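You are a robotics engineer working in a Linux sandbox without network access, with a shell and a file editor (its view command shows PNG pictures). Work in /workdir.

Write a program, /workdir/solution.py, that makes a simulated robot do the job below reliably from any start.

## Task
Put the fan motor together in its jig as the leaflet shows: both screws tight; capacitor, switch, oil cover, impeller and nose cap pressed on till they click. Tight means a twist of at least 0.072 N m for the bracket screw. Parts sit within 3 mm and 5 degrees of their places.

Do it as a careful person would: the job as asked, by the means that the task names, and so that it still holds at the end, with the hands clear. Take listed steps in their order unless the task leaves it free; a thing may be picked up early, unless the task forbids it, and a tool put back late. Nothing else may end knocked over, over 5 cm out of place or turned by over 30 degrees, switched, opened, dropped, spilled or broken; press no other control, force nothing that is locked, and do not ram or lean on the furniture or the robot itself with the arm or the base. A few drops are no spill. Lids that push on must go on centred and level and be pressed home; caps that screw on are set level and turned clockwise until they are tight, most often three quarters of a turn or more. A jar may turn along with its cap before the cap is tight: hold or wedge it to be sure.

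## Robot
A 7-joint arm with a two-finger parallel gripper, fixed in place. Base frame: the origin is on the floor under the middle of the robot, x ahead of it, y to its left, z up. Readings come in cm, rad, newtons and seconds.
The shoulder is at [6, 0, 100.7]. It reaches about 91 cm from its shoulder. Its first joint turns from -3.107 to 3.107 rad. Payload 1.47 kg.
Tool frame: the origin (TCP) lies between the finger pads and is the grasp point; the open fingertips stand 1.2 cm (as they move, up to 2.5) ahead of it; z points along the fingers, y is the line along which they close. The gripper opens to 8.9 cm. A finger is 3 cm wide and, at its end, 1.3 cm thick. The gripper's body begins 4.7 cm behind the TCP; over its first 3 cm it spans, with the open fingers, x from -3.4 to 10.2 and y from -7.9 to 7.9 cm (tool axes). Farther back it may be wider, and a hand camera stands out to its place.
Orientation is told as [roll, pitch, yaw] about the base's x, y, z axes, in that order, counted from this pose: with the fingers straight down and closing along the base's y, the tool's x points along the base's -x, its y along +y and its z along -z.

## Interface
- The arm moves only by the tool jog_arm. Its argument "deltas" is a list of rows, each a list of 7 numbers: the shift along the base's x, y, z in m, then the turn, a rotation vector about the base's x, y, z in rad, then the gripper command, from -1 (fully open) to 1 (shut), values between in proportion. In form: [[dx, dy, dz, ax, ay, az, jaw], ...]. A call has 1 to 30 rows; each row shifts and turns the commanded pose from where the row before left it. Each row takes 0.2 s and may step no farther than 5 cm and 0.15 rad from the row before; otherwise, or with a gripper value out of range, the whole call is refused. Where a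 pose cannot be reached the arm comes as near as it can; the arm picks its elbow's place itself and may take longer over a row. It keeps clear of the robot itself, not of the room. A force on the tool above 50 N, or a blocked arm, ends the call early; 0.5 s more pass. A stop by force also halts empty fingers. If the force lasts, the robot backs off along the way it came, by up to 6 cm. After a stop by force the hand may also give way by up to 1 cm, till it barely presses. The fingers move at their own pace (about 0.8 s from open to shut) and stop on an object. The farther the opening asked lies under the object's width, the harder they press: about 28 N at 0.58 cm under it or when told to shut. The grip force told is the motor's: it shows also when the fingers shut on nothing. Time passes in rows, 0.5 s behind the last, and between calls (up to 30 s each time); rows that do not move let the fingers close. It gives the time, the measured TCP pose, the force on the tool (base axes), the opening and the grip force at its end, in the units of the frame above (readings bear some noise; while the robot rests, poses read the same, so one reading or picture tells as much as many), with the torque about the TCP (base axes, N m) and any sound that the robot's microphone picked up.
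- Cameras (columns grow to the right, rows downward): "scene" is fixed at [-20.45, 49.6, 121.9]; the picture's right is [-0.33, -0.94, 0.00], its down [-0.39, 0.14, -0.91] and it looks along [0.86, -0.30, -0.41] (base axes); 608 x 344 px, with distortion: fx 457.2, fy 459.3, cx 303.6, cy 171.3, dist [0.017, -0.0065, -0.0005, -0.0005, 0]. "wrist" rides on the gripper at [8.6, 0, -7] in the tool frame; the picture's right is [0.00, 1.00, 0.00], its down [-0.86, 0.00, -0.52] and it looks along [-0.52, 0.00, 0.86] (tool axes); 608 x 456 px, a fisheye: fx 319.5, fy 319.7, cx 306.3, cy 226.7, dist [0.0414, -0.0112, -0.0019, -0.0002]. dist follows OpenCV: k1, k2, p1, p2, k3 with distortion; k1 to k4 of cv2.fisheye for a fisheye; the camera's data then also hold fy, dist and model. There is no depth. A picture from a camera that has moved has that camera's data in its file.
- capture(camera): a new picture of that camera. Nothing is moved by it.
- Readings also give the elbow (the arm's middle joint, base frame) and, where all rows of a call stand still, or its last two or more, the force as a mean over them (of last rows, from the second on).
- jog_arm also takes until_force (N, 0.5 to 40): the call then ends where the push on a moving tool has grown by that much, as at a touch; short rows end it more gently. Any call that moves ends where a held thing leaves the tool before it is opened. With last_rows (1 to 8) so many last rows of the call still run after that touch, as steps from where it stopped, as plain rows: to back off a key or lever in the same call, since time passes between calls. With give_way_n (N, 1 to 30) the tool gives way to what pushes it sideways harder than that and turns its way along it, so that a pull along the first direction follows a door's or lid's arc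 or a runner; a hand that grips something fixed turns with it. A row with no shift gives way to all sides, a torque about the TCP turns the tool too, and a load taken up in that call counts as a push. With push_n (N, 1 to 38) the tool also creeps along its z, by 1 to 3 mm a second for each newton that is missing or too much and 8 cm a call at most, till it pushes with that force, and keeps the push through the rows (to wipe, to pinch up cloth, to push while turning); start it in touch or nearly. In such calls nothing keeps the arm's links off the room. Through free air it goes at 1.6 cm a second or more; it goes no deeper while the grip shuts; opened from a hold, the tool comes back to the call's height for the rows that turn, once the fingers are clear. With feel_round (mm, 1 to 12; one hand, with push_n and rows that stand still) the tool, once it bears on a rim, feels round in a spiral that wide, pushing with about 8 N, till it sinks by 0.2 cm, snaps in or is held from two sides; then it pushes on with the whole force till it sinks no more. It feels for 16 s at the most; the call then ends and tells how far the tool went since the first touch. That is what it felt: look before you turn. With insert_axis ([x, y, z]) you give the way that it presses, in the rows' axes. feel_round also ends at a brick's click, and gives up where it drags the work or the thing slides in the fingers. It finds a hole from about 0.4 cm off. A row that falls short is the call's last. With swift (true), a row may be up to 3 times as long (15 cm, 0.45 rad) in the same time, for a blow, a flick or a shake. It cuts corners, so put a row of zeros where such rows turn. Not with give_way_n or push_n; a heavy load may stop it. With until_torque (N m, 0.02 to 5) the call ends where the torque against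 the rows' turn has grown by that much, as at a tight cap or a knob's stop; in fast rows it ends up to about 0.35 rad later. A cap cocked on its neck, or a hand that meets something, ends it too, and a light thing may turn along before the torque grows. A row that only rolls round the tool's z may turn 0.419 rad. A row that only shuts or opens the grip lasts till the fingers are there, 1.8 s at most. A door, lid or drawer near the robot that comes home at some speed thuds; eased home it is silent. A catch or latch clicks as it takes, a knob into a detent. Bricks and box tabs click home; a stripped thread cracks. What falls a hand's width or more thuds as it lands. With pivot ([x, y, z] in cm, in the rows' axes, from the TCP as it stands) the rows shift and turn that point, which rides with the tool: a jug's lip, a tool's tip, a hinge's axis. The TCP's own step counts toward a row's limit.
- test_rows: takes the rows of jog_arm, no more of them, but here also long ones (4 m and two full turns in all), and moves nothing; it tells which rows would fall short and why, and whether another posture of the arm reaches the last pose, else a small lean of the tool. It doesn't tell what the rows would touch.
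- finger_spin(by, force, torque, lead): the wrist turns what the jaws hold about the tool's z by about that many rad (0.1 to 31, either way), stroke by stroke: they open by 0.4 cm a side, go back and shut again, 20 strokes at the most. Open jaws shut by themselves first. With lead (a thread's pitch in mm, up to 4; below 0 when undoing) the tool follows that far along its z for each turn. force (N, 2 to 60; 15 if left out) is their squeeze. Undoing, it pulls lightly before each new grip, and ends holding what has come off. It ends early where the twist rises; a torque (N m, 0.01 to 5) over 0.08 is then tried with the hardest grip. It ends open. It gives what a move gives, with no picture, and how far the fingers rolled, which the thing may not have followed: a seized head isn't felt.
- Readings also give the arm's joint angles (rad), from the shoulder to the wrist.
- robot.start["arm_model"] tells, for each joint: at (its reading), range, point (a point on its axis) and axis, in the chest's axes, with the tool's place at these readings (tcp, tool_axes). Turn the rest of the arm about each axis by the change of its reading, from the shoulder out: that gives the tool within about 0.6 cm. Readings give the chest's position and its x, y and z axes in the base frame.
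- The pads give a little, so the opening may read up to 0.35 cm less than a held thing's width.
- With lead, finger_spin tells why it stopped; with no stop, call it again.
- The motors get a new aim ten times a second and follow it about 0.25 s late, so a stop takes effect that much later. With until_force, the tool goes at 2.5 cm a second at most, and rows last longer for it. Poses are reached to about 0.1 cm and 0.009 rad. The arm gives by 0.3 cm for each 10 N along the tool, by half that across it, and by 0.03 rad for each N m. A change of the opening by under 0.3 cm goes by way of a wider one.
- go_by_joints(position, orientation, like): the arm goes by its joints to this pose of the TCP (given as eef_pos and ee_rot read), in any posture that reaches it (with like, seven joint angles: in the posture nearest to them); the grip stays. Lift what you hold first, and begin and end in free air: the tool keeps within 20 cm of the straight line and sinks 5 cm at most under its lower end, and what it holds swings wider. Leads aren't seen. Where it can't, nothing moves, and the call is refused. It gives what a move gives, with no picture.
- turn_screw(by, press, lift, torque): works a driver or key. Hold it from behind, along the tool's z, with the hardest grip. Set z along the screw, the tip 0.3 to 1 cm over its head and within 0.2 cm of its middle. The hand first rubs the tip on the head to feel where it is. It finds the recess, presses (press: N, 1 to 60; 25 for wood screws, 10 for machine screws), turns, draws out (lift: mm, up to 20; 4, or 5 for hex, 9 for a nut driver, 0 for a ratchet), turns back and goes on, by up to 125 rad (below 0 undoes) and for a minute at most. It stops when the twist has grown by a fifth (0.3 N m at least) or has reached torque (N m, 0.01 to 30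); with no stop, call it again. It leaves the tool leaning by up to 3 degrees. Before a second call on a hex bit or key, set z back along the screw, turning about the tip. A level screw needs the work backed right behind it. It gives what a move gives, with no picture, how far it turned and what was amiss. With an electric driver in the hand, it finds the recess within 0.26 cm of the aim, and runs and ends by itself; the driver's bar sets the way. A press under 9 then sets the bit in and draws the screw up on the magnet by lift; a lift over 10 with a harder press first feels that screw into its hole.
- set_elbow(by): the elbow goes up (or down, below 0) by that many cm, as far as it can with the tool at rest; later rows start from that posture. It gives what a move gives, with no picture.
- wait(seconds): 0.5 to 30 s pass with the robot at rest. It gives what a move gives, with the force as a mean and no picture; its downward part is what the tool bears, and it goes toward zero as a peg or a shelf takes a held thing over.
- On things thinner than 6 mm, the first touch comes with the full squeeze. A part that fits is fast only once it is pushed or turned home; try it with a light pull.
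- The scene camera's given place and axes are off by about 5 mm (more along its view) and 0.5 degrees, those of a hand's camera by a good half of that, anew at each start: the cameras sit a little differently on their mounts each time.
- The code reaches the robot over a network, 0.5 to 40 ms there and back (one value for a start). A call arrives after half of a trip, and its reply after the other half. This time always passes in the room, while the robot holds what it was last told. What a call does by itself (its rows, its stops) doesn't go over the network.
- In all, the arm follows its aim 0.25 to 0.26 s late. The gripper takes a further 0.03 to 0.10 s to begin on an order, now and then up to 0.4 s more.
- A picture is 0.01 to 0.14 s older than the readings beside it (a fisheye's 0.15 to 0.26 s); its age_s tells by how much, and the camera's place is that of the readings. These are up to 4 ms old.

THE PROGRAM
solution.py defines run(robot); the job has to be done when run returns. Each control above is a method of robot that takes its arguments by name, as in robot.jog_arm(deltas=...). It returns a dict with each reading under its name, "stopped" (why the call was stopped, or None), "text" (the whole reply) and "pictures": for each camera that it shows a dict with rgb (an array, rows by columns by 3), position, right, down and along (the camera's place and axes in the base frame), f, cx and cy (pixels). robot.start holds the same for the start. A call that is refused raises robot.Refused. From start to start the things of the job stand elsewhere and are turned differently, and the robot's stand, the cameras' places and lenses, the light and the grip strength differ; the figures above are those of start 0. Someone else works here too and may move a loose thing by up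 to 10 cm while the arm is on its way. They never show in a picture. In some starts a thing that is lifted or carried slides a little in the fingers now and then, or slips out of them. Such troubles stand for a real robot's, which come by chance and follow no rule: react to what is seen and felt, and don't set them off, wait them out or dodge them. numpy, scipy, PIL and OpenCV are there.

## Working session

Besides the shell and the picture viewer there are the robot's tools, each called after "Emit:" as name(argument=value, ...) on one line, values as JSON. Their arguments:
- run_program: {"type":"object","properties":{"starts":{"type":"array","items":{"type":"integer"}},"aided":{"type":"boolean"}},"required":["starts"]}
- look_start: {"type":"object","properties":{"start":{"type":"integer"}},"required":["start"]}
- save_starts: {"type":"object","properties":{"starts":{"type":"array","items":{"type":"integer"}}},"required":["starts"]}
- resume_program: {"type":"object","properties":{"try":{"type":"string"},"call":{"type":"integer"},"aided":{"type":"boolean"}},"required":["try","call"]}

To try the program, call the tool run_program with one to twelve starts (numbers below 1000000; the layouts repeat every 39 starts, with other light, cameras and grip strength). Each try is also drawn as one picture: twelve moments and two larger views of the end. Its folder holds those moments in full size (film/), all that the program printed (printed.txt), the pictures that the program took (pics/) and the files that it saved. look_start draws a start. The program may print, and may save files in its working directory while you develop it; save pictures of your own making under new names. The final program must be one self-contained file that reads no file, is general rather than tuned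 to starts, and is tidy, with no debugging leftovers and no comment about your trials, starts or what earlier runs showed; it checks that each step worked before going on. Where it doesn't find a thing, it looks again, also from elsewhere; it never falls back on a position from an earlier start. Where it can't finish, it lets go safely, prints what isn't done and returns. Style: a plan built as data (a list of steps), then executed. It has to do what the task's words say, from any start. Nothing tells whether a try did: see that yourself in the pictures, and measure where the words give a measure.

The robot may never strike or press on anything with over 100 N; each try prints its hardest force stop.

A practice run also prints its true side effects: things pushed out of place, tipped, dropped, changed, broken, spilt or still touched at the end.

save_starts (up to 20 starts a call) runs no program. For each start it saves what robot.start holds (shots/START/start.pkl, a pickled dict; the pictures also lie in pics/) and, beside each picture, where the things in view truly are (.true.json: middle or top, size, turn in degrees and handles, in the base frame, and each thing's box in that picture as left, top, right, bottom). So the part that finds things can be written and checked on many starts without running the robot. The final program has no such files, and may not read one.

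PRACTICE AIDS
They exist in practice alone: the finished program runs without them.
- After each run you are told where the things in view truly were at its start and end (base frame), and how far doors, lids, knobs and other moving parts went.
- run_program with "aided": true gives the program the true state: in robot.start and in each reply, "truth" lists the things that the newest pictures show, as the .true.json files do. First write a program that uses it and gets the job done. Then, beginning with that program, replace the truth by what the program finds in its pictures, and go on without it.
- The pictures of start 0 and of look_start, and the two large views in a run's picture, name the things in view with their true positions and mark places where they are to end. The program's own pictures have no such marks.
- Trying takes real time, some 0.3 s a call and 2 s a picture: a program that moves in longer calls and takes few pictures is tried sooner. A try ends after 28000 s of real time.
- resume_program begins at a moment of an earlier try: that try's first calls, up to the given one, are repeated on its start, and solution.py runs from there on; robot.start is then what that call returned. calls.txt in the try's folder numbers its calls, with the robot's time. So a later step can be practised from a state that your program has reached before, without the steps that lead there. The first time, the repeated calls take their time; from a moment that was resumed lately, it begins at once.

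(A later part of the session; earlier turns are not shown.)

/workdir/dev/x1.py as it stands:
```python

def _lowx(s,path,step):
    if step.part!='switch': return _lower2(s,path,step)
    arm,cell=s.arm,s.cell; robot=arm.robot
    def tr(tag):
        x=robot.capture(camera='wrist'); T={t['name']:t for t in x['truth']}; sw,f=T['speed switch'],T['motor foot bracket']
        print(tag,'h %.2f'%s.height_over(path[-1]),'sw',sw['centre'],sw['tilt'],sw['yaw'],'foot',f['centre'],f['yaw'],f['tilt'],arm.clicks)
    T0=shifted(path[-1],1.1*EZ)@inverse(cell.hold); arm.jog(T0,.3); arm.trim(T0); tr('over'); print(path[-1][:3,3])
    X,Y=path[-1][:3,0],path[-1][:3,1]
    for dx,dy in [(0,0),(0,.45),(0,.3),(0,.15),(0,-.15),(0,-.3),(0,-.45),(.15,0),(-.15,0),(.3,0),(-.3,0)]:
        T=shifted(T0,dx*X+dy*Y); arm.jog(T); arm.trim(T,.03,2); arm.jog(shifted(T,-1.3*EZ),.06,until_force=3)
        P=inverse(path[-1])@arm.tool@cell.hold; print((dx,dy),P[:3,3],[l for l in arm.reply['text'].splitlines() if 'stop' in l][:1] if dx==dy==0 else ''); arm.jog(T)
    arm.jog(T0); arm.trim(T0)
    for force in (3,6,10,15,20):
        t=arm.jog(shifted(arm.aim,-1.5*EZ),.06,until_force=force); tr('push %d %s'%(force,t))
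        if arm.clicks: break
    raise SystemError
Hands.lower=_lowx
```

```bash
cd /workdir; cat src/70_cell.py; cat src/20_kit.py
```

```text
# ---------------------------------------------------------------- looking and getting about

# Views of the whole bench: the spot in the jig's axes, the distance, and the hand's bearing and tilt in degrees.
SURVEY = [((u, v), 28, 90, 20) for u, v in ((-21, -2), (-7, -2), (7, -2), (21, -2), (21, 15), (7, 15), (-7, 15), (-21, 15))]
SURVEY += [((3, 3), 25, 180, 0), ((14, 5), 25, 0, 10), ((3, 3), 25, 90, 50)]
WHOLE_BENCH = (-33, 32.5, -14, 28)
SURE = 0.3
WIDE_BERTH = 1.2


class Cell:
    """What is known of the bench and of the things on it."""

    def __init__(self, robot):
        self.arm, self.chance = Arm(robot), np.random.default_rng(0)
        self.mount, self.green, self.room = np.eye(4), None, None
        self.things, self.fitted, self.reliefs = {}, [], {}
        self.seen = []                          # the views of the last close look
        self.held, self.hold = None, None       # the thing in the hand, and its pose in the tool's axes

    @property
    def bench(self):
        return self.room.bench

    @property
    def loose(self):
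        return [t for t in self.things.values() if t.name in LOOSE and t not in self.fitted and t is not self.held]

    def others(self, *without):
        return [t for t in self.things.values() if t not in without and t is not self.held]

    def relief(self, *without):
        """The heights of all that is known, but for some things and the one in the hand."""
        things = self.others(*without)
        key = id(self.room), b"".join(thing.pose.tobytes() for thing in things)
        if key not in self.reliefs:
            self.reliefs = {**dict(list(self.reliefs.items())[-3:]), key: self.room.adding(things)}
        return self.reliefs[key]

    # ---- getting about

    def clear(self, tools, joints, margin):
        """Which of the arm's poses keep a margin from everything? With a wide one, an empty hand also
        clears whatever may have been moved into its way."""
        points, relief = hand_points(round(self.arm.opening, 1))[::2], self.relief()
        if self.held:
            points = np.r_[points, apply(self.hold, self.held.kind.shape.skin(0.5))]
        free = relief.headroom(tools, points, margin) > margin
        free &= relief.headroom(np.eye(4), self.arm.chain.link_points(joints), 0.4) > 0.3
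        if margin >= WIDE_BERTH and not self.held:
            tallest = max([apply(t.pose, t.kind.shape.skin(0.5))[:, 2].max() for t in self.loose] + [TABLE])
            floor = tallest + 0.7 if "rotor" in self.things else TABLE + 12
            free &= apply(tools, points[::4])[..., 2].min(1) > floor
        return free

    def lifts(self, tool, joints, margin):
        """Free poses that a straight move from a pose reaches, upward, inward and more upright: (cost, pose, joints)."""
        lean = turn_between(np.eye(3), shortest_turn(tool[:3, 2], -EZ))
        rightings = [0, 0.25, 0.5] if norm(lean) > 0.4 and joints[5] > 0.6 else [0]
        rise, pull, right = lattice([0, 1.5, 3.5, 6, 9, 13, 18, 24], [0, 2.5, 7], rightings).T
        inward = unit((apply(self.bench, (-2, -12, 0)) - tool[:3, 3]) * (1, 1, 0))
        tools = pose(tool[:3, 3] + np.outer(rise, EZ) + np.outer(pull, inward), turn(np.outer(right, lean)) @ tool[:3, :3])
        angles, fair = self.arm.chain.solve(tools, joints)
        fair &= self.arm.chain.leeway(angles) > 0.15
        angles[0], fair[0] = joints, True
        fair &= (np.abs(angles - joints).max(1) < 1.2) & self.clear(tools, angles, margin)
        for i in np.flatnonzero(fair & (pull + right > 0)):
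            shares = fractions(rise[i] + pull[i] + 10 * right[i], 0.7)
            fair[i] = self.clear(between(tool, tools[i], shares), joints + np.outer(shares, angles[i] - joints), 0.1).all()
        return [(rise[i] + 1.5 * pull[i] + 16 * right[i], tools[i], angles[i]) for i in np.flatnonzero(fair)]

    def swing_is_clear(self, start, end, margin):
        joints = np.linspace(start, end, 3 + int(np.abs(end - start).max() / 0.04))
        tools = self.arm.chain.forward(joints)[0]
        return self.clear(tools[::4], joints[::4], margin).all() and self.clear(tools, joints, margin).all()

    def route(self, start, goal, margin=WIDE_BERTH):
        """The lowest way between two poses of the arm: where it leaves the one, and comes down to the other."""
        ways = sorted(product(self.lifts(*start, margin), self.lifts(*goal, margin)), key=lambda way: way[0][0] + way[1][0])
        return next(((up, down) for up, down in ways[:150] if self.swing_is_clear(up[2], down[2], margin)), None)

    def next_leg(self, goal):
        """The first leg of a way to a goal, direct or by a place high over the bench, and whether it is the last."""
        here = self.arm.aim, self.arm.joints
        hubs = self.bench @ pose([(-2, -6, 22), (-8, -12, 30)], aimed(90 * DEG, 0.0))
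        for margin in (WIDE_BERTH, 0.6):
            if leg := self.route(here, goal, margin):
                return leg, margin, True
            for hub in zip(hubs, self.arm.chain.solve(hubs)[0]):
                if self.route(hub, goal, margin) and (leg := self.route(here, hub, margin)):
                    return leg, margin, False
        raise NoWay("there is no free way to a pose")

    def travel(self, goal):
        """Goes to a pose, over all that stands between."""
        arm = self.arm
        (joints,), (reached,) = arm.chain.solve(goal[None])
        for _ in range(5 * reached):
            ((rise, up, _), (_, down, angles)), margin, last = self.next_leg((goal, joints))
            if rise:
                arm.jog(up, 2.0)
            if self.swing_is_clear(arm.joints, angles, margin - 0.4):
                arm.swing(down, angles)
                if last and not np.allclose(goal, arm.aim) and arm.jog(goal, 0.5, until_force=6):
                    raise Trouble("the hand met something on its way down")
                if last:
                    return
        raise NoWay("a pose is out of reach")

    def leave_door(self):
        """Turns the whole arm away from the door till it has room."""
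        joints = self.arm.joints + np.outer(np.arange(0, 0.8, 0.1), np.eye(7)[0])
        tools = self.arm.chain.forward(joints)[0]
        points = np.concatenate([apply(tools, hand_points(WIDE_OPEN)), self.arm.chain.link_points(joints)], 1)
        if turned := apply(inverse(self.bench), points)[..., 0].max(1).clip(BENCH_RIGHT - 8).argmin():
            self.arm.swing(tools[turned], joints[turned])

    # ---- looking

    def view(self):
        view = View(self.arm.picture(), self.arm.tool, self.arm.opening, self.mount)
        if self.green is not None:
            view.paint(self.bench, self.green, self.room.leaflet)
        return view

    def look_at(self, point, distance, manner=None, unlike=(), without=()):
        """A view of a point: in a manner (bearing, tilt), or else aslant and unlike some other views."""
        bearing, tilt, further = lattice(np.arange(24) * 15 * DEG, np.arange(-25, 66, 15) * DEG, [1, 1.15, 1.35, 1.6]).T
        axes = aimed(bearing + heading(self.bench), tilt)
        rays = axes @ LENS[:3, :3] @ unit([0, -0.2, 1])
        tools = pose(point - rays * (distance * further)[:, None] - axes @ LENS[:3, 3], axes)
        if manner:
            costs = np.abs(wrap(bearing - manner[0] * DEG)) + 2 * np.abs(tilt - manner[1] * DEG)
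        else:
            sight = point + 0.3 * EZ - rays[:, None] * np.arange(0.6, 14, 0.3)[:, None]
            costs = 1.5 * np.abs(np.arccos(-rays[:, 2]) - 30 * DEG) + 0.3 * np.abs(tilt)
            costs += 2 * (self.relief(*without).headroom(np.eye(4), sight, 0.3) < 0)
            u, v, _ = apply(inverse(self.bench), point - rays * (point[2] + 1.5 - TABLE) / rays[:, 2:].clip(None, -0.1)).T
            costs += 0.8 * (np.maximum(u - BENCH_RIGHT, BENCH_FRONT - v) + 1).clip(0, 1.5)
            costs += sum(5 * (rays @ unit(point - view.eye) - 0.72).clip(0) for view in unlike)
        joints, strain = self.arm.chain.strains(tools)
        costs += 3 * (further - 1) + 0.08 * np.abs(joints - self.arm.joints).max(1) + 0.4 * strain
        order = np.argsort(costs)[:np.isfinite(costs).sum()]
        order, here = order[self.clear(tools[order], joints[order], 1.6)], (self.arm.aim, self.arm.joints)
        for i in [next((i for i in order[:3] if self.route(here, (tools[i], joints[i]))), None), *order[:20:4]]:
            if i is not None:
                with suppress(NoWay):
                    self.travel(tools[i])
                    return self.view()
        raise Trouble("a spot cannot be looked at")

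    def look_round(self, point, distance, count=2, without=()):
        views = []
        for _ in range(count):
            views.append(self.look_at(point, distance, unlike=views, without=without))
        return views

    def survey(self, turned=0):
        return [self.look_at(apply(self.bench, (*spot, 0)), distance, (bearing + turned, tilt))
                for spot, distance, bearing, tilt in SURVEY]

    def learn_bench(self):
        """Finds the bench, its fixtures and the leaflet, and the hand camera's true place. Returns the views."""
        shoulder, leaflet = self.arm.chain.shoulder, (25, 0, 0)
        bench, _ = find_bench([View(self.arm.picture("scene"))], np.zeros(2), 85, 1.0, np.arange(0, 360, 3) * DEG)
        self.room, views = Relief.of_room(bench, shoulder, leaflet, doubt=1), []
        self.leave_door()
        for half, looks in ((8, lambda: [self.look_at(apply(self.bench, (2, 0, 0)), 36, (90, 20))]), (2, self.survey)):
            views += looks()
            yaws = heading(bench) + np.arange(-6, 7) * half * 0.2 * DEG
            bench, match = find_bench(views, bench[:2, 3], half, 0.4, yaws)
            if match < 1:
                raise Trouble("the jig is not to be seen")
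            self.room = Relief.of_room(bench, shoulder, leaflet, doubt=1.5)
        fixtures = [Thing(name, kind, bench @ pose((*place, 0))) for name, (kind, place) in FIXTURES.items()]
        for fixture in fixtures:
            fit([fixture], views, fixtures, (1, 1, 0, 0, 0, 0.1), (8, 6, 6, 4, 4, 3))
        for _ in range(5):
            before, self.mount = self.mount, calibrate(fixtures, views, fixtures, self.mount, (4, 3, 2, 2, 1.5, 1))
            if np.abs(self.mount - before).max() < 0.01:
                break
        self.things, bench = {fixture.name: fixture for fixture in fixtures}, fixtures[0].pose
        self.green = bench_green(views, bench)
        self.room = Relief.of_room(bench, shoulder, find_leaflet(views, bench, self.green))
        for view in views:
            view.paint(bench, self.green, self.room.leaflet)
        return views

    # ---- finding

    def ground(self, thing=None):
        """What loose things may rest on."""
        firm = [t for t in self.others(thing) if t.name in FIXTURES or t in self.fitted]
        return Relief(self.bench, self.room.leaflet).adding(firm)

    def area_round(self, point, radius):
        u, v, _ = apply(inverse(self.bench), point)
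        return u - radius, u + radius, v - radius, v + radius

    def candidates(self, name, views, area):
        """Where a thing may be: the best fit at each of several places, the best first."""
        old, places = self.things.get(name), []
        for score, thing in find(name, LOOSE[name], views, self.others(old), self.ground(old), area, self.chance):
            if all(norm(thing.middle - other.middle) > 1.5 for _, other in places):
                places.append((score, thing))
        return places

    def take_stock(self, views):
        """Finds the loose things: first those that are plain to see, then the rest by a closer look."""
        for name in LOOSE:
            found = self.candidates(name, views, WHOLE_BENCH)
            best, rival = [*(score for score, _ in found), 0, 0][:2]
            if best > (0.36 if LOOSE[name] is SCREW else min(SURE, max(0.13, 2 * rival))):
                self.things[name] = found[0][1]
        for name in LOOSE:
            if name not in self.things:
                self.search(name, views, WHOLE_BENCH)

    def examine(self, thing):
        """Looks closely where a thing is thought to be, from more sides while in doubt, and fits it anew.
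        Tells whether it is there."""
        known, best = self.things.get(thing.name), thing
        distance = 13 + 1.2 * thing.kind.size
        views = self.look_round(thing.middle, distance, 1 + (thing.kind is SCREW), [known])
        while len(views) < 4:
            views.append(self.look_at(best.middle, distance, unlike=views, without=[known]))
            same = Thing(thing.name, thing.kind, best.pose)
            found = [(1.03 * settle(same, views, self.others(known), self.ground(known)), same)]
            found += self.candidates(thing.name, views, self.area_round(thing.middle, thing.kind.size + 2.5))
            score, best = max(found, key=first)
            if not 0.3 * SURE < score < SURE:
                break
        if score < (0.5 if thing.kind in (SCREW, SCREWDRIVER) else 0.65) * SURE:
            return False
        self.things.setdefault(thing.name, thing).pose = best.pose
        self.seen = views
        return True

    def search(self, name, views, area):
        """Examines the places in an area where a thing may be, till it is found."""
        return any(self.examine(thing) for _, thing in self.candidates(name, views, area)[:4])

    def locate(self, name):
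        """Makes sure of where a thing is; if it has gone, looks round its place, then all over the bench."""
        thing = self.things.get(name)
        if thing and (self.examine(thing) or self.search(name, self.look_round(thing.middle * (1, 1, 0) + TABLE * EZ, 28, 3),
                                                         self.area_round(thing.middle, 16))):
            return thing
        for turned in (-45, 45):
            if self.search(name, self.survey(turned), WHOLE_BENCH):
                return self.things[name]
        raise Trouble(f"the {name} is not to be found")

    def gone(self, thing, views):
        """Do the views show that a thing is not where it was?"""
        spots = apply(thing.pose, thing.kind.probes[0])
        views = [view for view in best_views(thing, views) if norm(view.eye - thing.middle) < 36
                 and len(view.unhidden(spots, self.others(thing))) > 0.5 * len(spots)]
        return bool(views) and colour_match(thing, views, self.others(thing)) < 0.13


# ---------------------------------------------------------------- the kit

TABLE = 74.0
BENCH_FRONT, BENCH_RIGHT = -11.4, 30.0

# Each colour is a stretch in (log red/green, log blue/green), counted from the bench top's, and its spread.
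PALETTE = {
    "bench": ((-0.02, -0.02), (0.01, 0.0), 0.03),
    "grey": ((0.11, 0.07), (0.2, 0.12), 0.035),
    "wood": ((0.3, -0.12), (0.47, -0.33), 0.055),
    "copper": ((0.35, 0.02), (0.8, -0.35), 0.07),
    "brass": ((0.22, -0.4), (0.5, -1.5), 0.11),
    "red": ((0.65, 0.05), (2.2, 0.1), 0.08),
    "blue": ((-0.05, 0.35), (-0.6, 1.0), 0.1),
    "teal": ((-0.22, 0.09), (-1.4, 0.09), 0.04),
    "green": ((-0.15, -0.25), (-0.5, -0.7), 0.09),
}


@dataclass(eq=False)
class Kind:
    """What a kind of thing looks like and how it can lie."""
    shape: Shape
    colours: tuple = ()
    downs: tuple = ((0, 0, -1),)    # its own directions that can point down when it rests, the commonest first
    folds: int = 1                  # how many ways round its z are alike; 0 for a round thing
    reversible: bool = False        # the same upside down
    marks: tuple = ()               # spots of another colour
    tinted: Shape = None            # the pieces that have the colours, if not all have them

    @cached_property
    def middle(self):
        return EZ * (self.tinted or self.shape).skin(0.1)[:, 2].mean()

    @cached_property
    def size(self):
        return norm(self.shape.skin(0.3) - self.middle).max()

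    @cached_property
    def probes(self):
        """Points on the thing, and points just outside it."""
        shape = self.tinted or self.shape
        chance, skin = np.random.default_rng(0), shape.skin(0.1)
        for x, y, radius, _, _ in shape.bores:
            skin = skin[np.hypot(skin[:, 0] - x, skin[:, 1] - y) > radius * (radius > 0.5)]
        around = chance.uniform(skin.min(0) - 0.7, skin.max(0) + 0.7, (6000, 3))
        away = cKDTree(skin).query(around)[0]
        around = around[(away > 0.3) & (away < 0.7) & (shape.distance(around) > 0)]
        return chance.choice(skin, 140, replace=False).astype(np.float32), around[:140].astype(np.float32)


def corner_screws(x, y, top):
    return [(sx * (x - 0.6), sy * (y - 0.6), 0.26, top - 0.05, top + 0.02) for sx in (-1, 1) for sy in (-1, 1)]


def pair(x, y, radius, z0, z1, middle=0.0):
    return [(middle - x, y, radius, z0, z1), (middle + x, y, radius, z0, z1)]


def tube(radius, bore, height):
    return Shape(rods=[(0, 0, radius, 0, height)], bores=[(0, 0, bore, 0, height)])


UPRIGHT, UPENDED, SIDEWAYS = (0, 0, -1), (0, 0, 1), (0, -1, 0)
BLADE = np.array([(1.5, 0.9, 1.1), (3.4, 2.6, 1.17), (4.38, 3.04, 1.14), (5.7, 2.5, 1.06), (6.57, 0.93, 0.76),
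                  (6.57, -0.93, 0.53), (5.7, -2.5, 0.33), (4.38, -3.04, 0.2), (3.4, -2.6, 0.19), (1.5, -0.9, 0.2)])

JIG = Kind(Shape([(-6.98, 6.98, -6.47, 6.47, 0, 1.2)] + mirrored([
    (1.38, 6, 2.36, 3.24, 1.2, 1.8), (5.14, 6, -3.25, 2.36, 1.2, 1.8), (4.02, 5.14, -3.25, -2.35, 1.2, 1.8)]),
    bores=corner_screws(6.98, 6.47, 1.2)))
HOLDER = Kind(Shape([(-7.52, 7.52, -2.27, 2.27, 0, 2.07)], pair(2.15, 0, 0.36, 2.07, 3.04, 2.64),
                    [(-4.52, 0, 0.55, 0, 2.07)] + corner_screws(7.5, 2.25, 2.07)))
STRIP = Kind(Shape([(-6.02, 6.02, -1.52, 1.52, 0, 1.17)], bores=corner_screws(6, 1.5, 1.17)
                   + pair(0.7, 0, 0.21, 0, 1.17, -2.73) + pair(0.5, 0, 0.21, 0, 1.17, 3.15)))
SCREWDRIVER = Kind(Shape(rods=[(0, 0, 1.52, 1.75, 5.9), (0, 0, 1.19, 7.9, 10), (0, 0, 0.27, 10, 19), (0, 0, 0.27, 19, 20.1)],
                         lumps=[(0, 0, 1.33, 5.9, 7.9)], balls=[(1.45, 1.5), (20.13, 0.27)]),
                   ("green",), ((0, -1, 0.068),), 0, marks=(((0, 0, 4), "grey"), ((0, 0, 13), "grey"), ((0, 0, 17), "grey")),
                   tinted=Shape(rods=[(0, 0, 1.3, 0.2, 1.7), (0, 0, 1.19, 8, 10.1)]))
DRIVER_TIP = 20.4 * EZ
FOOT = Kind(Shape(
    [(-4.98, 4.98, -2.19, 2.19, 0, 1.21), (-1.67, 1.67, -5.37, -2.19, 0, 0.42), (-1.52, 1.52, -5.31, -3.68, 0.42, 1.28),
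     (-1.18, 1.18, 2.19, 5.38, 0, 0.42), (-1.12, 1.12, 3.81, 5.38, 0.42, 1.28)],
    pair(4, 0, 0.59, 1.97, 5.59) + pair(4, 0, 0.86, 1.21, 1.97),
    [(0, 0, 0.94, 0.4, 1.21)] + pair(4, 0, 0.23, 4, 5.59) + pair(0.71, -4.5, 0.22, 0.6, 1.28)
    + pair(0.5, 4.6, 0.22, 0.6, 1.28)),
    ("grey", "brass"), (UPRIGHT, (0, 0.63, 0.78), (0, -0.63, 0.78)), marks=(((0, 4.6, 1), "brass"), ((0, -4.5, 1), "grey")))
CAPACITOR = Kind(Shape([(-1.68, 1.68, -0.71, 0.71, 0.68, 3.17)], pair(0.7, 0, 0.08, 0, 0.68)),
                 ("grey",), (SIDEWAYS, (1, 0, 0), UPENDED), 2, marks=(((-0.7, 0, 0.2), "speck"), ((0.7, 0, 0.2), "speck")))
SWITCH = Kind(Shape([(-1, 1, -0.75, 0.75, 0.68, 2.67)], pair(0.5, 0, 0.08, 0, 0.68) + [(0, 0, 0.31, 2.67, 3.17)]),
              ("brass",), (SIDEWAYS, (1, 0, 0)), 2,
              marks=(((0, 0, 3), "grey"), ((-0.5, 0, 0.2), "speck"), ((0.5, 0, 0.2), "speck")))
PLAIN_BUSH = Kind(tube(0.87, 0.55, 1.6), ("brass",), (UPRIGHT, SIDEWAYS), 0, True)
STATOR = Kind(Shape(rods=pair(4, 0, 0.94, 0.47, 3.0),
                    lumps=[(0, 0, 2.72, 0.47, 3.06)] + [(x, y, 0.3, 0, 3.55) for x, y, _ in 2.15 * ring(np.arange(8) * 45 * DEG)],
                    bores=pair(4, 0, 0.72, 0.47, 3.0) + [(0, 0, 1.55, 0.3, 3.25), (0, 0, 2.67, 0.3, 3.25)]),
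              ("grey", "copper"), (UPRIGHT, SIDEWAYS), 2, True, (((0, 2.1, 3.3), "copper"), ((0, -2.1, 3.3), "copper")))
ROTOR = Kind(Shape(rods=[(0, 0, 0.5, 0, 1.63), (0, 0, 1.35, 1.63, 3.84), (0, 0, 0.49, 3.84, 7.32),
                         (0, 0, 0.29, 7.32, 10.6)]), ("grey",), (UPRIGHT, SIDEWAYS, (0, -1, 0.157)), 0)
SPACER = Kind(tube(0.8, 0.53, 1.02), ("red",), (UPRIGHT, SIDEWAYS), 0, True)
TOP_BRACKET = Kind(Shape([(-5, 5, -1.5, 1.5, 0.55, 1.33)], lumps=pair(4, 0, 0.9, 0, 0.55),
                         bores=[(0, 0, 0.91, 0.55, 1.33)] + pair(4, 0, 0.32, 0.55, 1.33)),
                   ("grey",), (UPRIGHT, UPENDED, SIDEWAYS), 2)
SCREW = Kind(Shape(rods=[(0, 0, 0.24, 0.08, 1.63), (0, 0, 0.43, 1.63, 1.99)], lumps=[(0, 0, 0.2, 0, 0.08)]),
             ("speck",), (UPRIGHT, UPENDED, (0, -1, -0.123)), 0)
FLANGED_BUSH = Kind(Shape(rods=[(0, 0, 0.84, 0, 0.9), (0, 0, 1.25, 0.9, 1.71)], bores=[(0, 0, 0.54, 0, 1.71)]),
                    ("brass",), (UPRIGHT, UPENDED, SIDEWAYS, (0, -1, -0.45)), 0)
OIL_COVER = Kind(Shape(rods=[(0, 0, 1.6, 0, 1.22)], bores=[(0, 0, 0.53, 0.85, 1.22), (0, 0, 1.32, 0, 0.85)]),
                 ("blue",), (UPRIGHT, UPENDED, SIDEWAYS), 0)
IMPELLER = Kind(Shape(rods=[(0, 0, 1.6, 0, 2.18)], bores=[(0, 0, 0.37, 0, 2.18)],
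                      sheets=[BLADE @ turn(EZ * a * DEG).T for a in (0, 120, 240)]), ("teal",), (UPRIGHT, UPENDED), 3)
NOSE_CAP = Kind(Shape(rods=[(0, 0, 1.11, 0, 1.1)], balls=[(1.08, 1.06)]), ("grey",), (UPRIGHT, SIDEWAYS), 0)

FIXTURES = {"jig": (JIG, (0, 0)), "holder": (HOLDER, (17.535, 9.99)), "strip": (STRIP, (16.53, 4.29))}

# The loose things, in the order in which they are looked for: a found one explains its part of the pictures.
LOOSE = {"impeller": IMPELLER, "oil cover": OIL_COVER, "spacer": SPACER, "foot bracket": FOOT,
         "screwdriver": SCREWDRIVER, "stator": STATOR, "top bracket": TOP_BRACKET, "rotor": ROTOR,
         "flanged bush": FLANGED_BUSH, "plain bush": PLAIN_BUSH, "switch": SWITCH, "capacitor": CAPACITOR, "nose cap": NOSE_CAP,
         "first screw": SCREW, "second screw": SCREW}
```

```bash
cd /workdir; cat dev/tail.py; cat dev/build.sh; cat dev/odd.py; cat dev/lg.sh; ls runs | tail -30
```

```text
# ======== dev logging (not part of the final program)
import pickle as _pk, time as _tm, traceback as _tb, os as _os
np.set_printoptions(suppress=True,precision=2,linewidth=200)
_TN={'foot bracket':'motor foot bracket','stator':'wound stator','spacer':'shaft spacer','top bracket':'motor top bracket','first screw':'bracket screw','second screw':'bracket screw','impeller':'fan impeller','capacitor':'run capacitor','switch':'speed switch','screwdriver':'green cross screwdriver'}
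_G={'n':0,'calls':0,'truth':[],'cell':None,'t0':_tm.time()}
_print=print
def _L(*a): _print('  [%d]'%_G['calls'],*a,flush=True,file=open('log.txt','a'))
def print(*a,**k):
    _L('##',*a)
    if not str(a[0]).endswith(': done'): _print(*a,**k)
def _wrapm(cls,name,after=None,before=None):
    f=getattr(cls,name)
    def g(self,*a,**k):
        if before: before(self,*a,**k)
        r=f(self,*a,**k)
        if after: after(self,r,*a,**k)
        return r
    setattr(cls,name,g)
def _loc(p): return apply(inverse(_G['cell'].bench),p).round(2)
def _err(th,P=None):
    P=th.pose if P is None else P; sk=th.kind.shape.skin(.1); c=apply(P,(sk.min(0)+sk.max(0))/2); T=[t for t in _G['truth'] if t['name']==_TN.get(th.name,th.name)]
    own='tilt %.1f'%(np.arccos(P[2,2].clip(-1,1))/DEG)
    if not T: return own
    t=min(T,key=lambda t:norm(t['centre']-c)); return own+' truth-est %s tilt %s'%((np.array(t['centre'])-c).round(2),t['tilt'])
class _Rb:
    def __init__(s,r): s.r=r; s.start=r.start; s.Refused=r.Refused
    def __getattr__(s,n):
        def f(**k):
            if _G['calls']>2200 or _tm.time()-_G['t0']>2700: raise RuntimeError('dev cap')
            try: x=getattr(s.r,n)(**k); _G['calls']+=1
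            except s.r.Refused as e: _L('REFUSED',n,e,_G['cell'].arm.joints.round(2),_G['cell'].arm.tool[:3,3],{a:np.round(b,2) for a,b in k.items() if a!='deltas'}); raise
            if n=='capture': _G['truth']=x.get('truth',[])
            else:
                h=[l for l in x['text'].splitlines() if l.startswith('heard')]
                if h: _L(h)
                if x['stopped'] and 'asked' not in x['stopped']: _L('STOP',n,x['stopped'])
            return x
        return f
def _snap(tag):
    c=_G['cell']; _pk.dump(dict(mount=c.mount,green=c.green,bench=c.bench,leaflet=c.room.leaflet,things={n:t.pose for n,t in c.things.items()},fitted=[t.name for t in c.fitted],calls=_G['calls'],start={k:v for k,v in _G['start'].items() if k!='pictures'}),open(f'state_{tag}.pkl','wb'))
_pic=Arm.picture
def _picture(self,camera='wrist'):
    p=_pic(self,camera); _G['n']+=1; c=_G['cell']
    q=self.chain.solve(self.tool[None])[0][0]
    if np.abs(q-self.joints).max()>.3 and _G['n']>1: _L('POSTURE v%d'%_G['n'],self.joints.round(1),q.round(1))
    ok,buf=cv2.imencode('.png',p['rgb'])
    _pk.dump(dict(picture={**p,'rgb':buf},tool=self.tool,opening=self.opening,truth=_G['truth'],calls=_G['calls'],things={n:t.pose for n,t in c.things.items()},held=c.held and c.held.name,hold=c.hold,fitted=[t.name for t in c.fitted]),open('v%03d.pkl'%_G['n'],'wb')); return p
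Arm.picture=_picture
_wrapm(Cell,'__init__',lambda s,r,*a: _G.update(cell=s))
_wrapm(Cell,'take_stock',lambda s,r,*a:(_L('stock',[n for n in LOOSE if n not in s.things],np.round(s.room.leaflet,2),'%.0fs'%(_tm.time()-_G['t0'])),_snap('stock')))
_settle=settle
def settle(*a,**k):
    r=_settle(*a,**k); _G['best']=max(_G.get('best',0),r); return r
_wrapm(Cell,'examine',lambda s,r,t:_L('examine',t.name,'v%d'%_G['n'],r,'%.2f'%_G['best'],_loc(s.things.get(t.name,t).middle),_err(s.things.get(t.name,t))),lambda s,t:_G.update(best=0))
_wrapm(Cell,'gone',lambda s,r,t,v: r and _L('GONE',t.name,'v%d'%_G['n']))
def _tl(T): return round(float(np.copysign(np.arccos(-T[2,2].clip(-1,1)),T[2,0])/DEG))
_wrapm(Hands,'pick',None,lambda s,t,tr:_L('pick',t.name,'cost %.1f w %.2f'%(tr.cost,tr.grips.width),'tilts',[_tl(p@tr.grip) for p in tr.poses],'gaps',tr.fits[0].gap,tr.fits[0].aside,tr.fits[1].gap,'to',_loc(tr.poses[1][:3,3]),'q7',s.arm.chain.solve(np.array(tr.poses)@tr.grip)[0][:,6].round(1)))
_fit=fit
def fit(*a,**k):
    r=_fit(*a,**k); _G.setdefault('shares',[]).append(r); return r
def _hold(s,r,*a):
    c=s.cell; d=c.hold@inverse(_G['hold']); T=s.arm.tool; m=c.held.kind.middle
    _L('hold v%d w %.2f'%(_G['n'],s.arm.opening),r,'steady %.2f slid %.2f swung %.2f'%(_G['shares'][0],max(_G['shares'][1:7]),max(_G['shares'][7:])),'moved',(apply(c.hold,m)-apply(_G['hold'],m)).round(2),(turn_between(np.eye(4),d)/DEG).round(1),_err(c.held,T@c.hold))
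_wrapm(Hands,'check_hold',_hold,lambda s,*a:(_G.update(hold=s.cell.hold,shares=[])))
_traced=traced
def traced(t,v,o):
    r=_traced(t,v,o); _L('gripped v%d'%_G['n'],'look %.2f fit %.2f n %d'%(*_G['shares'][-2:],len(r[0])),_err(t)); return r
_jog=Arm.jog
def _jog2(s,goal,*a,**k):
    r=_jog(s,goal,*a,**k)
    if 'end' in _G and k.get('until_force') and r:
        P=s.tool@s.cell_.hold if s.cell_.held else s.tool; _G['touch'].append('%s F%s'%(((P[:3,3]-_G['end'][:3,3])).round(2),np.round(s.reply['wrist_force']).astype(int)))
    if k.get('until_torque'): _G.setdefault('tq',[]).append('%s(z%.2f w%.2f)'%('*%d'%(90-norm(turn_between(s.tool,goal))/DEG) if r else '-',s.tool[2,3]-goal[2,3],s.opening))
    return r
Arm.jog=_jog2
_lower=Hands.lower
def _lower2(s,path,step):
    _G.update(end=path[-1],touch=[]); s.arm.cell_=s.cell
    try: r=_lower(s,path,step); return r
    finally: t=_G['touch']; _G.pop('end'); _L('lower',len(t),'touches',' | '.join(t if len(t)<7 else t[:3]+t[-3:]),'-> %.2f'%s.height_over(path[-1]))
Hands.lower=_lower2
_wrapm(Hands,'run_down',lambda s,r,t:_L('run_down',r,' '.join(_G.pop('tq',[]))))
_wrapm(Hands,'feel',lambda s,r,g,o:_G.setdefault('tq',[]).append('%s%.2f'%(('L',r) if o>1 else ('H',r+.6))))
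_wrapm(Hands,'push',lambda s,r,f,d:_L('push',f,'%.2f -> sank %.2f'%(d,r)))
_wrapm(Hands,'press',lambda s,r,*a:_L('press',r))
def _sight(s,r):
    c=s.cell; _L('sight v%d w %.2f'%(_G['n'],s.arm.opening),'shares %.2f max %.2f'%(_G['shares'][0],max(_G['shares'])),'tip moved',apply(c.hold-_G['hold'],DRIVER_TIP).round(2),'butt',(c.hold-_G['hold'])[:3,3].round(2),_err(c.held,s.arm.tool@c.hold))
_wrapm(Hands,'sight_driver',_sight,lambda s:_G.update(hold=s.cell.hold,shares=[]))
def _tip(): c=_G['cell']; return '%s F%s'%((apply(c.arm.tool@c.hold,DRIVER_TIP)-_G['head']).round(2),np.round(c.arm.reply['wrist_force']).astype(int))
def _yaws(): return [int(t['yaw']) for t in _G['cell'].arm.robot.capture(camera='wrist').get('truth',[]) if t['name']=='bracket screw'] if _G['truth'] else ''
_follow=Arm.follow
def _follow2(s,tools,**k):
    a=s.tool; r=_follow(s,tools,**k)
    if 'head' in _G and (k.get('until_torque') or r): _L('  drv',{n:v for n,v in k.items()},r,'%.0f deg'%(norm(turn_between(a,s.tool))/DEG),_tip(),_yaws() if k.get('until_torque') else '')
    return r
Arm.follow=_follow2
_tighten=Hands.tighten
def _tighten2(s,screw,twist):
    _G['head']=apply(screw.pose,1.99*EZ)
    try: r=_tighten(s,screw,twist); _L('tighten',screw.name,r); return r
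    finally: _G.pop('head')
Hands.tighten=_tighten2
_cm=colour_match
def colour_match(*a):
    r=_cm(*a); _G.setdefault('cm',[]).append(r*_G.get('shares',[0])[-1]); return r
_wrapm(Assembly,'inspect',lambda s,r,st:_L('inspect v%d'%_G['n'],st.part,r,'score %.2f'%max(_G['cm']),(inverse(s.seat(st))@s.cell.things[st.part].pose)[:3,3].round(2),_err(s.cell.things[st.part]),'foot',_loc(s.cell.things['foot bracket'].pose[:3,3])[:2]),lambda s,st:_G.update(cm=[]))
_wrapm(Assembly,'carry_out',lambda s,r,st:(_snap(st.part.replace(' ','_')),_L('%.0fs'%(_tm.time()-_G['t0']))))
_run=run
def run(robot):
    _G['start']=robot.start
    cfg=eval(open('/workdir/tmp/resume.txt').read()) if _os.path.exists('/workdir/tmp/resume.txt') else None
    if cfg and robot.start['time']>1:
        S=_pk.load(open(cfg,'rb')); robot.start.update({k:S['start'][k] for k in ('arm_model',)}); _G['calls']=S['calls']
        def learn(c):
            c.mount,c.green=S['mount'],S['green']; c.room=Relief.of_room(S['bench'],c.arm.chain.shoulder,S['leaflet']); K={**LOOSE,**{n:k for n,(k,_) in FIXTURES.items()}}
            c.things={n:Thing(n,K[n],p) for n,p in S['things'].items()}; c.fitted=[c.things[n] for n in S['fitted']]; c.arm.grip(c.arm.opening)
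        Cell.learn_bench=learn; Cell.take_stock=lambda c,v:None; PLAN[:]=PLAN[1+max(i for i,s in enumerate(PLAN) if s.part in S['fitted'] or s.part.replace(' ','_') in cfg):]
    try: _run(_Rb(robot))
    except Exception as e: type(e).__name__=="_End" or print(_tb.format_exc(limit=-5))
#!/bin/bash
cd /workdir; if [ "$1" = final ]; then cat src/*.py > solution.py; else cat src/*.py dev/tail.py > solution.py; fi; python -c "import solution" && wc -l solution.py
# odd.py run... : only the unusual lines of the logs
import re,sys,glob,os,numpy as np
for a in sys.argv[1:]:
  for d in sorted(glob.glob(f'/workdir/runs/{a}*')):
    print('==',d.split('/')[-1]); last=None; n=0
    for l in open(d+'/log.txt'):
        l=re.sub(' +',' ',l.strip()).replace('truth-est','te'); w=l.split(); k=w[1] if len(w)>1 else ''
        m=re.search(r'tilt ([\d.]+) te \[(.*?)\] tilt (\d+)',l); e=0
        if m and 'impeller' not in l and not (k=='hold' and cur=='impeller'):
            dt=abs(float(m[1])-int(m[3])); e=np.linalg.norm(np.array(m[2].split(),float))>.25 or 4<dt<176
        if k=='pick': cur=w[2]
        odd={'examine':lambda:e or 'False' in l or float(re.search(r'True ([\d.]+)',l)[1])<.26,'hold':lambda:e or 'False' in l,'inspect':lambda:(e and 'screw' not in l) or 'False' in l or float(re.search(r'score ([\d.]+)',l)[1])<.16,
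         'lower':lambda:int(w[2])>7,'##':lambda:not l.endswith('done'),'pick':lambda:float(re.search(r'cost ([\d.]+)',l)[1])>4,'stock':lambda:'[]' not in l,'run_down':lambda:'False' in l or len(w)>18,
         'last':lambda:float(w[-1])<.3,'push':lambda:False,'REFUSED':lambda:'found no way' not in l,'gripped':lambda:(e and cur!='impeller') or float(w[4])<.3,'X':lambda:False,'POSTURE':lambda:False,'STOP':lambda:False,'tighten':lambda:True}.get(k,lambda:not re.match(r'\[\d+\] (\d+s|.*snap.*)$',l))()
        if odd:
            key=k+(w[2] if len(w)>2 and k!='hold' else '')
            n=n+1 if key==last else 0; last=key
            if n<int(os.environ.get('N',3)): print(re.sub(r'(?<![\d])0\.(?=\d)','.',l).replace('-0. ','0 ').replace('0. ','0 ')[:int(os.environ.get('W',170))])
#!/bin/bash
# compact log: lg.sh run [from-pattern]
d=$(ls -d /workdir/runs/$1* | tail -1); sed -e 's/truth-est/te/g' -e 's/  */ /g' -e 's/-0\. /0 /g;s/-0\.]/0]/g;s/\b0\. /0 /g;s/\b0\./\./g' $d/log.txt | grep -v '## .*done$\|last look\|\] [0-9]*s$' | awk -v p="${2:-.}" '$0~p{f=1} f' | awk '{k=$2 $3; if (k==pk && $2=="push") {n++; next}; if(n){print "   (+" n " pushes)"; n=0}; pk=k; print}' | uniq -f1 | cut -c1-${W:-210}
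032_start18
033_start18
034_start18
034_start3
035_start18
035_start3
035_start5
035_start7
036_start3
037_start18
037_start3
037_start7
037_start8
038_start7
039_start40
039_start42
039_start47
039_start57
040_start42
041_start42
042_start41
042_start42
042_start45
042_start79
043_start41
043_start42
043_start55
043_start7
044_start42
045_start42
```

```bash
cd /workdir; cat tmp/x1.py; cat runs/045_start42/log.txt | cut -c1-220 | tail -70; ls runs/045_start42 | head -30
```

```text
PLAN[:]=[s for s in PLAN[:11]]
Arm.follow=_follow
def _exp(self,screw,twist):
    cell, arm = self.cell, self.arm; _G['head']=apply(screw.pose,1.99*EZ); k=int('second' in screw.name)
    stroke = self.easiest_stroke(driver_on(screw)); say=lambda *a:_L('X',*a)
    fine=np.concatenate([between(a,b,[1/3,2/3,1]) for a,b in zip(stroke[:-1],stroke[1:])])
    cell.travel(shifted(stroke[-1], 1.5 * EZ) @ inverse(cell.hold)); self.sight_driver(); tip=apply(cell.hold, DRIVER_TIP); H=inverse(cell.hold)
    last=[0*EZ]
    def enter(P):
        log=[]; arm.jog(shifted(arm.aim,1.2*EZ)); now=arm.aim@cell.hold; i,j=[norm(turn_between(p,stroke)).argmin() for p in (now,P)]
        if i!=j: arm.follow(shifted(stroke[i:j+1:2] if j>i else stroke[j:i+1][::-2],1.2*EZ)@H)
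        for off in PECKS[1:]*1.3:
            off=off+last[0]; s=shifted(P,off+.55*EZ)@H; arm.jog(s); arm.trim(s,point=tip,tries=2); arm.jog(shifted(s,-1.2*EZ),.06,until_force=3)
            d=apply(arm.tool,tip)-_G['head']; log.append(str(d.round(2)))
            if d[2]<.17: break
            arm.jog(shifted(arm.aim,.3*EZ))
        last[0]=d*(1,1,0); arm.jog(shifted(arm.aim,-.22*EZ)); say('enter',' '.join(log),_tip()); return d-.22*EZ
    def undo(n):
        for _ in range(n):
            d=enter(stroke[-1]); arm.follow(shifted(stroke[::-1],d)@H); say('undo',_tip(),_yaws())
    undo(2 if k else 2)
    thr=[.02,.03,.04,.05,.06,.07,.08,.1,.12]+[.15,.18,.22,.27,.33]*(1-k)
    for _ in range(5):
        if not thr: break
        d=enter(stroke[0]); F=shifted(fine,d)@H; i=0
        while thr and i<len(F):
            if not arm.follow(F[i:i+30],until_torque=thr[0]): i+=30; say('  -',thr[0],_tip(),_yaws()[k]); continue
            j=norm(turn_between(arm.tool,F)).argmin(); say('  *',thr.pop(0),j,_tip(),_yaws()[k]); i=max(0,j-3); arm.follow(F[i:i+1]); i+=1
    if k: undo(2)
    arm.jog(shifted(arm.aim,1.5*EZ)); _G.pop('head'); return True
Hands.tighten=_exp
_sc=Assembly.stand_clear
def _sc2(A):
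    h=A.hands; screw=A.cell.things['second screw']; A.inspect(PLAN0); screw.pose=shifted(screw.pose,-.5*EZ); _L('X before',_yaws())
    w=h.wind
    def wind(start,n):
        r=w(start,0); _L('X wind',r,_yaws())
        if r:
            for i in range(14):
                A.arm.grip(ASTRIDE); A.arm.jog(start); A.arm.trim(start); A.arm.ratchet(STROKE,1 if i<8 else 3); _L('X slip',i,_yaws())
        return r
    h.wind=wind; h.run_down(screw); _sc(A)
Assembly.stand_clear=_sc2; PLAN0=PLAN[9]
  [1037] X   - 0.03 [ 0.23  0.15 -0.01] F[0 1 4] 126
  [1039] X   - 0.03 [ 0.23  0.03 -0.02] F[ 0 -2  4] 97
  [1046] X enter [0.13 0.24 0.1 ] [0.13 0.23 0.09] F[0 1 3]
  [1048] X   - 0.03 [ 0.2   0.15 -0.01] F[-1  0  1] 81
  [1050] X   * 0.03 40 [ 0.15  0.16 -0.02] F[0 0 0] 67
  [1053] X   * 0.04 50 [ 0.19  0.12 -0.01] F[0 1 1] 55
  [1056] X   * 0.05 51 [ 0.2   0.11 -0.01] F[1 0 1] 54
  [1059] X   * 0.06 57 [ 0.19  0.1  -0.02] F[0 0 0] 47
  [1062] X   * 0.07 60 [ 0.19  0.12 -0.02] F[ 1 -1  0] 43
  [1065] X   * 0.08 62 [ 0.16  0.12 -0.03] F[-1 -1  0] 41
  [1068] X   * 0.1 67 [ 0.14  0.11 -0.02] F[0 0 1] 34
  [1071] X   * 0.12 69 [ 0.16  0.1  -0.02] F[0 0 2] 32
  [1074] X   * 0.15 74 [ 0.17  0.12 -0.04] F[1 0 0] 26
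  [1077] X   * 0.18 80 [ 0.13  0.13 -0.03] F[1 0 0] 18
  [1080] X   - 0.22 [ 0.12  0.14 -0.02] F[0 0 1] 16
  [1209] X enter [0.2 0.4 0.6] [0.18 0.24 0.59] [0.04 0.48 0.8 ] [0.04 0.27 0.35] [0.24 0.16 0.35] [0.24 0.32 0.46] [0.3  0.37 0.33] [0.01 0.24 0.37] [-0.    0.16  0.37] [0.19 0.16 0.33] [0.4  0.23 0.34] [-0.02  0.44  0.
  [1211] X   - 0.22 [-0.02  0.1   0.35] F[0 0 5] 16
  [1213] X   - 0.22 [-0.17  0.17  0.08] F[-1 -1  1] 16
  [1215] X   - 0.22 [-0.03  0.04  0.08] F[0 0 0] 16
  [1330] X enter [-0.19  0.09  0.28] [-0.17  0.1   0.28] [-0.31  0.23  0.29] [-0.19  0.1   0.27] [-0.12  0.14  0.27] [-0.14  0.36  0.29] [-0.22  0.3   0.28] [-0.27  0.14  0.28] [-0.33 -0.02  0.27] [-0.19 -0.04  0.28] [0.
  [1332] X   - 0.22 [-0.39 -0.25 -1.06] F[0 1 0] 16
  [1334] X   - 0.22 [-0.42 -0.29 -1.05] F[ 0 -1 -1] 16
  [1336] X   - 0.22 [-0.42 -0.35 -0.99] F[ 0  0 -2] 16
  [1343] X enter [-0.44 -0.33 -0.77] [-0.41 -0.32 -1.  ] F[ 0 -1  0]
  [1345] X   - 0.22 [-0.22 -0.31 -1.06] F[ 0  0 -1] 16
  [1347] X   - 0.22 [-0.32 -0.3  -1.13] F[-1  0 -2] 16
  [1349] X   - 0.22 [-0.32 -0.36 -1.13] F[-1  0 -1] 16
  [1355] sight v9 w 3.32 shares 0.32 max 0.53 tip moved [-1.51 -0.23  0.8 ] butt [ 0.55  0.09 -0.26] tilt 173.3 truth-est [ 0.25 -0.05 -0.34] tilt 93
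  [1361] X enter [ 0.12 -0.12  0.1 ] [ 0.08 -0.09  0.11] F[-1 -1  4]
  [1363] X undo [ 0.08 -0.1   0.03] F[1 0 4] [16, 2]
  [1370] X enter [ 0.11 -0.07  0.14] [ 0.11 -0.07  0.12] F[-1 -1  3]
  [1372] X undo [0.1  0.02 0.05] F[ 0 -1  4] [16, 94]
  [1378] X enter [ 0.1  -0.02  0.03] [ 0.11 -0.03  0.04] F[-1  0  4]
  [1380] X   * 0.02 23 [ 0.15 -0.04  0.06] F[0 0 0] 64
  [1383] X   - 0.03 [ 0.09  0.11 -0.  ] F[-2  0  4] 35
  [1385] X   - 0.03 [ 0.1   0.03 -0.  ] F[0 0 4] -3
  [1387] X   - 0.03 [ 0.1  0.  -0. ] F[-1  0  5] -7
  [1422] X enter [ 0.1  -0.07  0.27] [0.11 0.01 0.28] [ 0.13 -0.02  0.26] [ 0.12 -0.05  0.27] [0.23 0.02 0.28] [0.17 0.15 0.24] [0.   0.18 0.14] [-0.07  0.18  0.08] F[-1  1  4]
  [1424] X   * 0.03 26 [-0.01  0.12 -0.03] F[0 0 0] -23
  [1427] X   * 0.04 28 [ 0.03  0.15 -0.02] F[0 0 0] -25
  [1430] X   * 0.05 30 [ 0.    0.15 -0.02] F[0 0 0] -27
  [1433] X   * 0.06 31 [-0.01  0.16 -0.02] F[1 0 0] -28
  [1436] X   * 0.07 33 [ 0.02  0.13 -0.03] F[0 0 0] -31
  [1439] X   * 0.08 34 [ 0.04  0.16 -0.02] F[ 0 -1  0] -33
  [1442] X   * 0.1 36 [ 0.02  0.17 -0.  ] F[ 0 -1  0] -36
  [1445] X   * 0.12 39 [ 0.02  0.13 -0.03] F[-1  0  2] -39
  [1453] X enter [0.04 0.11 0.08] [0.02 0.1  0.07] F[ 0 -1  5]
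  [1455] X undo [-0.05  0.17 -0.03] F[0 1 3] [17, 1]
  [1461] X enter [0.08 0.06 0.1 ] [0.07 0.05 0.1 ] F[-1 -1  4]
  [1463] X undo [-0.07  0.17  0.01] F[-2  0  4] [17, 95]
  [1469] hold v10 w 3.27 True steady 0.52 slid 0.53 swung 0.51 moved [0. 0. 0.] [ 0.  0. -0.] tilt 93.9 truth-est [ 0.17 -0.23  0.24] tilt 5
  [1486] examine screwdriver v14 True 0.27 [13.19 19.07  1.57] tilt 93.9 truth-est [ 0.13 -0.03  0.27] tilt 0
  [1486] 740s
  [1486] ## screwdriver: done
  [1492] inspect v16 second screw True score 0.13 [-0. -0.  0.] tilt 0.0 truth-est [-0.14 -0.02 -0.5 ] tilt 0 foot [0.1 0. ]
  [1493] X before [17, 95]
  [1512] X wind False [17, 5]
  [1535] X wind True [-27]
  [1541] X slip 0 [17, -38]
  [1545] X slip 1 [17, -38]
  [1549] X slip 2 [17, -38]
  [1553] X slip 3 [17, -39]
  [1557] X slip 4 [17, -39]
  [1561] X slip 5 [17, -40]
  [1565] X slip 6 [17, -40]
  [1569] X slip 7 [17, -41]
  [1573] X slip 8 [17, -42]
  [1580] X slip 9 [17, -42]
  [1583] STOP jog_arm stopped in row 15: the held thing left the tool; the commanded pose is now the measured one
  [1590] run_down True L0.01 -(z-0.08 w0.87) L-0.00 *30(z0.04 w0.85) H0.36
calls.txt
film
film.png
log.txt
pics
printed.txt
solution.py
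state_screwdriver.pkl
v001.pkl
v002.pkl
v003.pkl
v004.pkl
v005.pkl
v006.pkl
v007.pkl
v008.pkl
v009.pkl
v010.pkl
v011.pkl
v012.pkl
v013.pkl
v014.pkl
v015.pkl
v016.pkl
```

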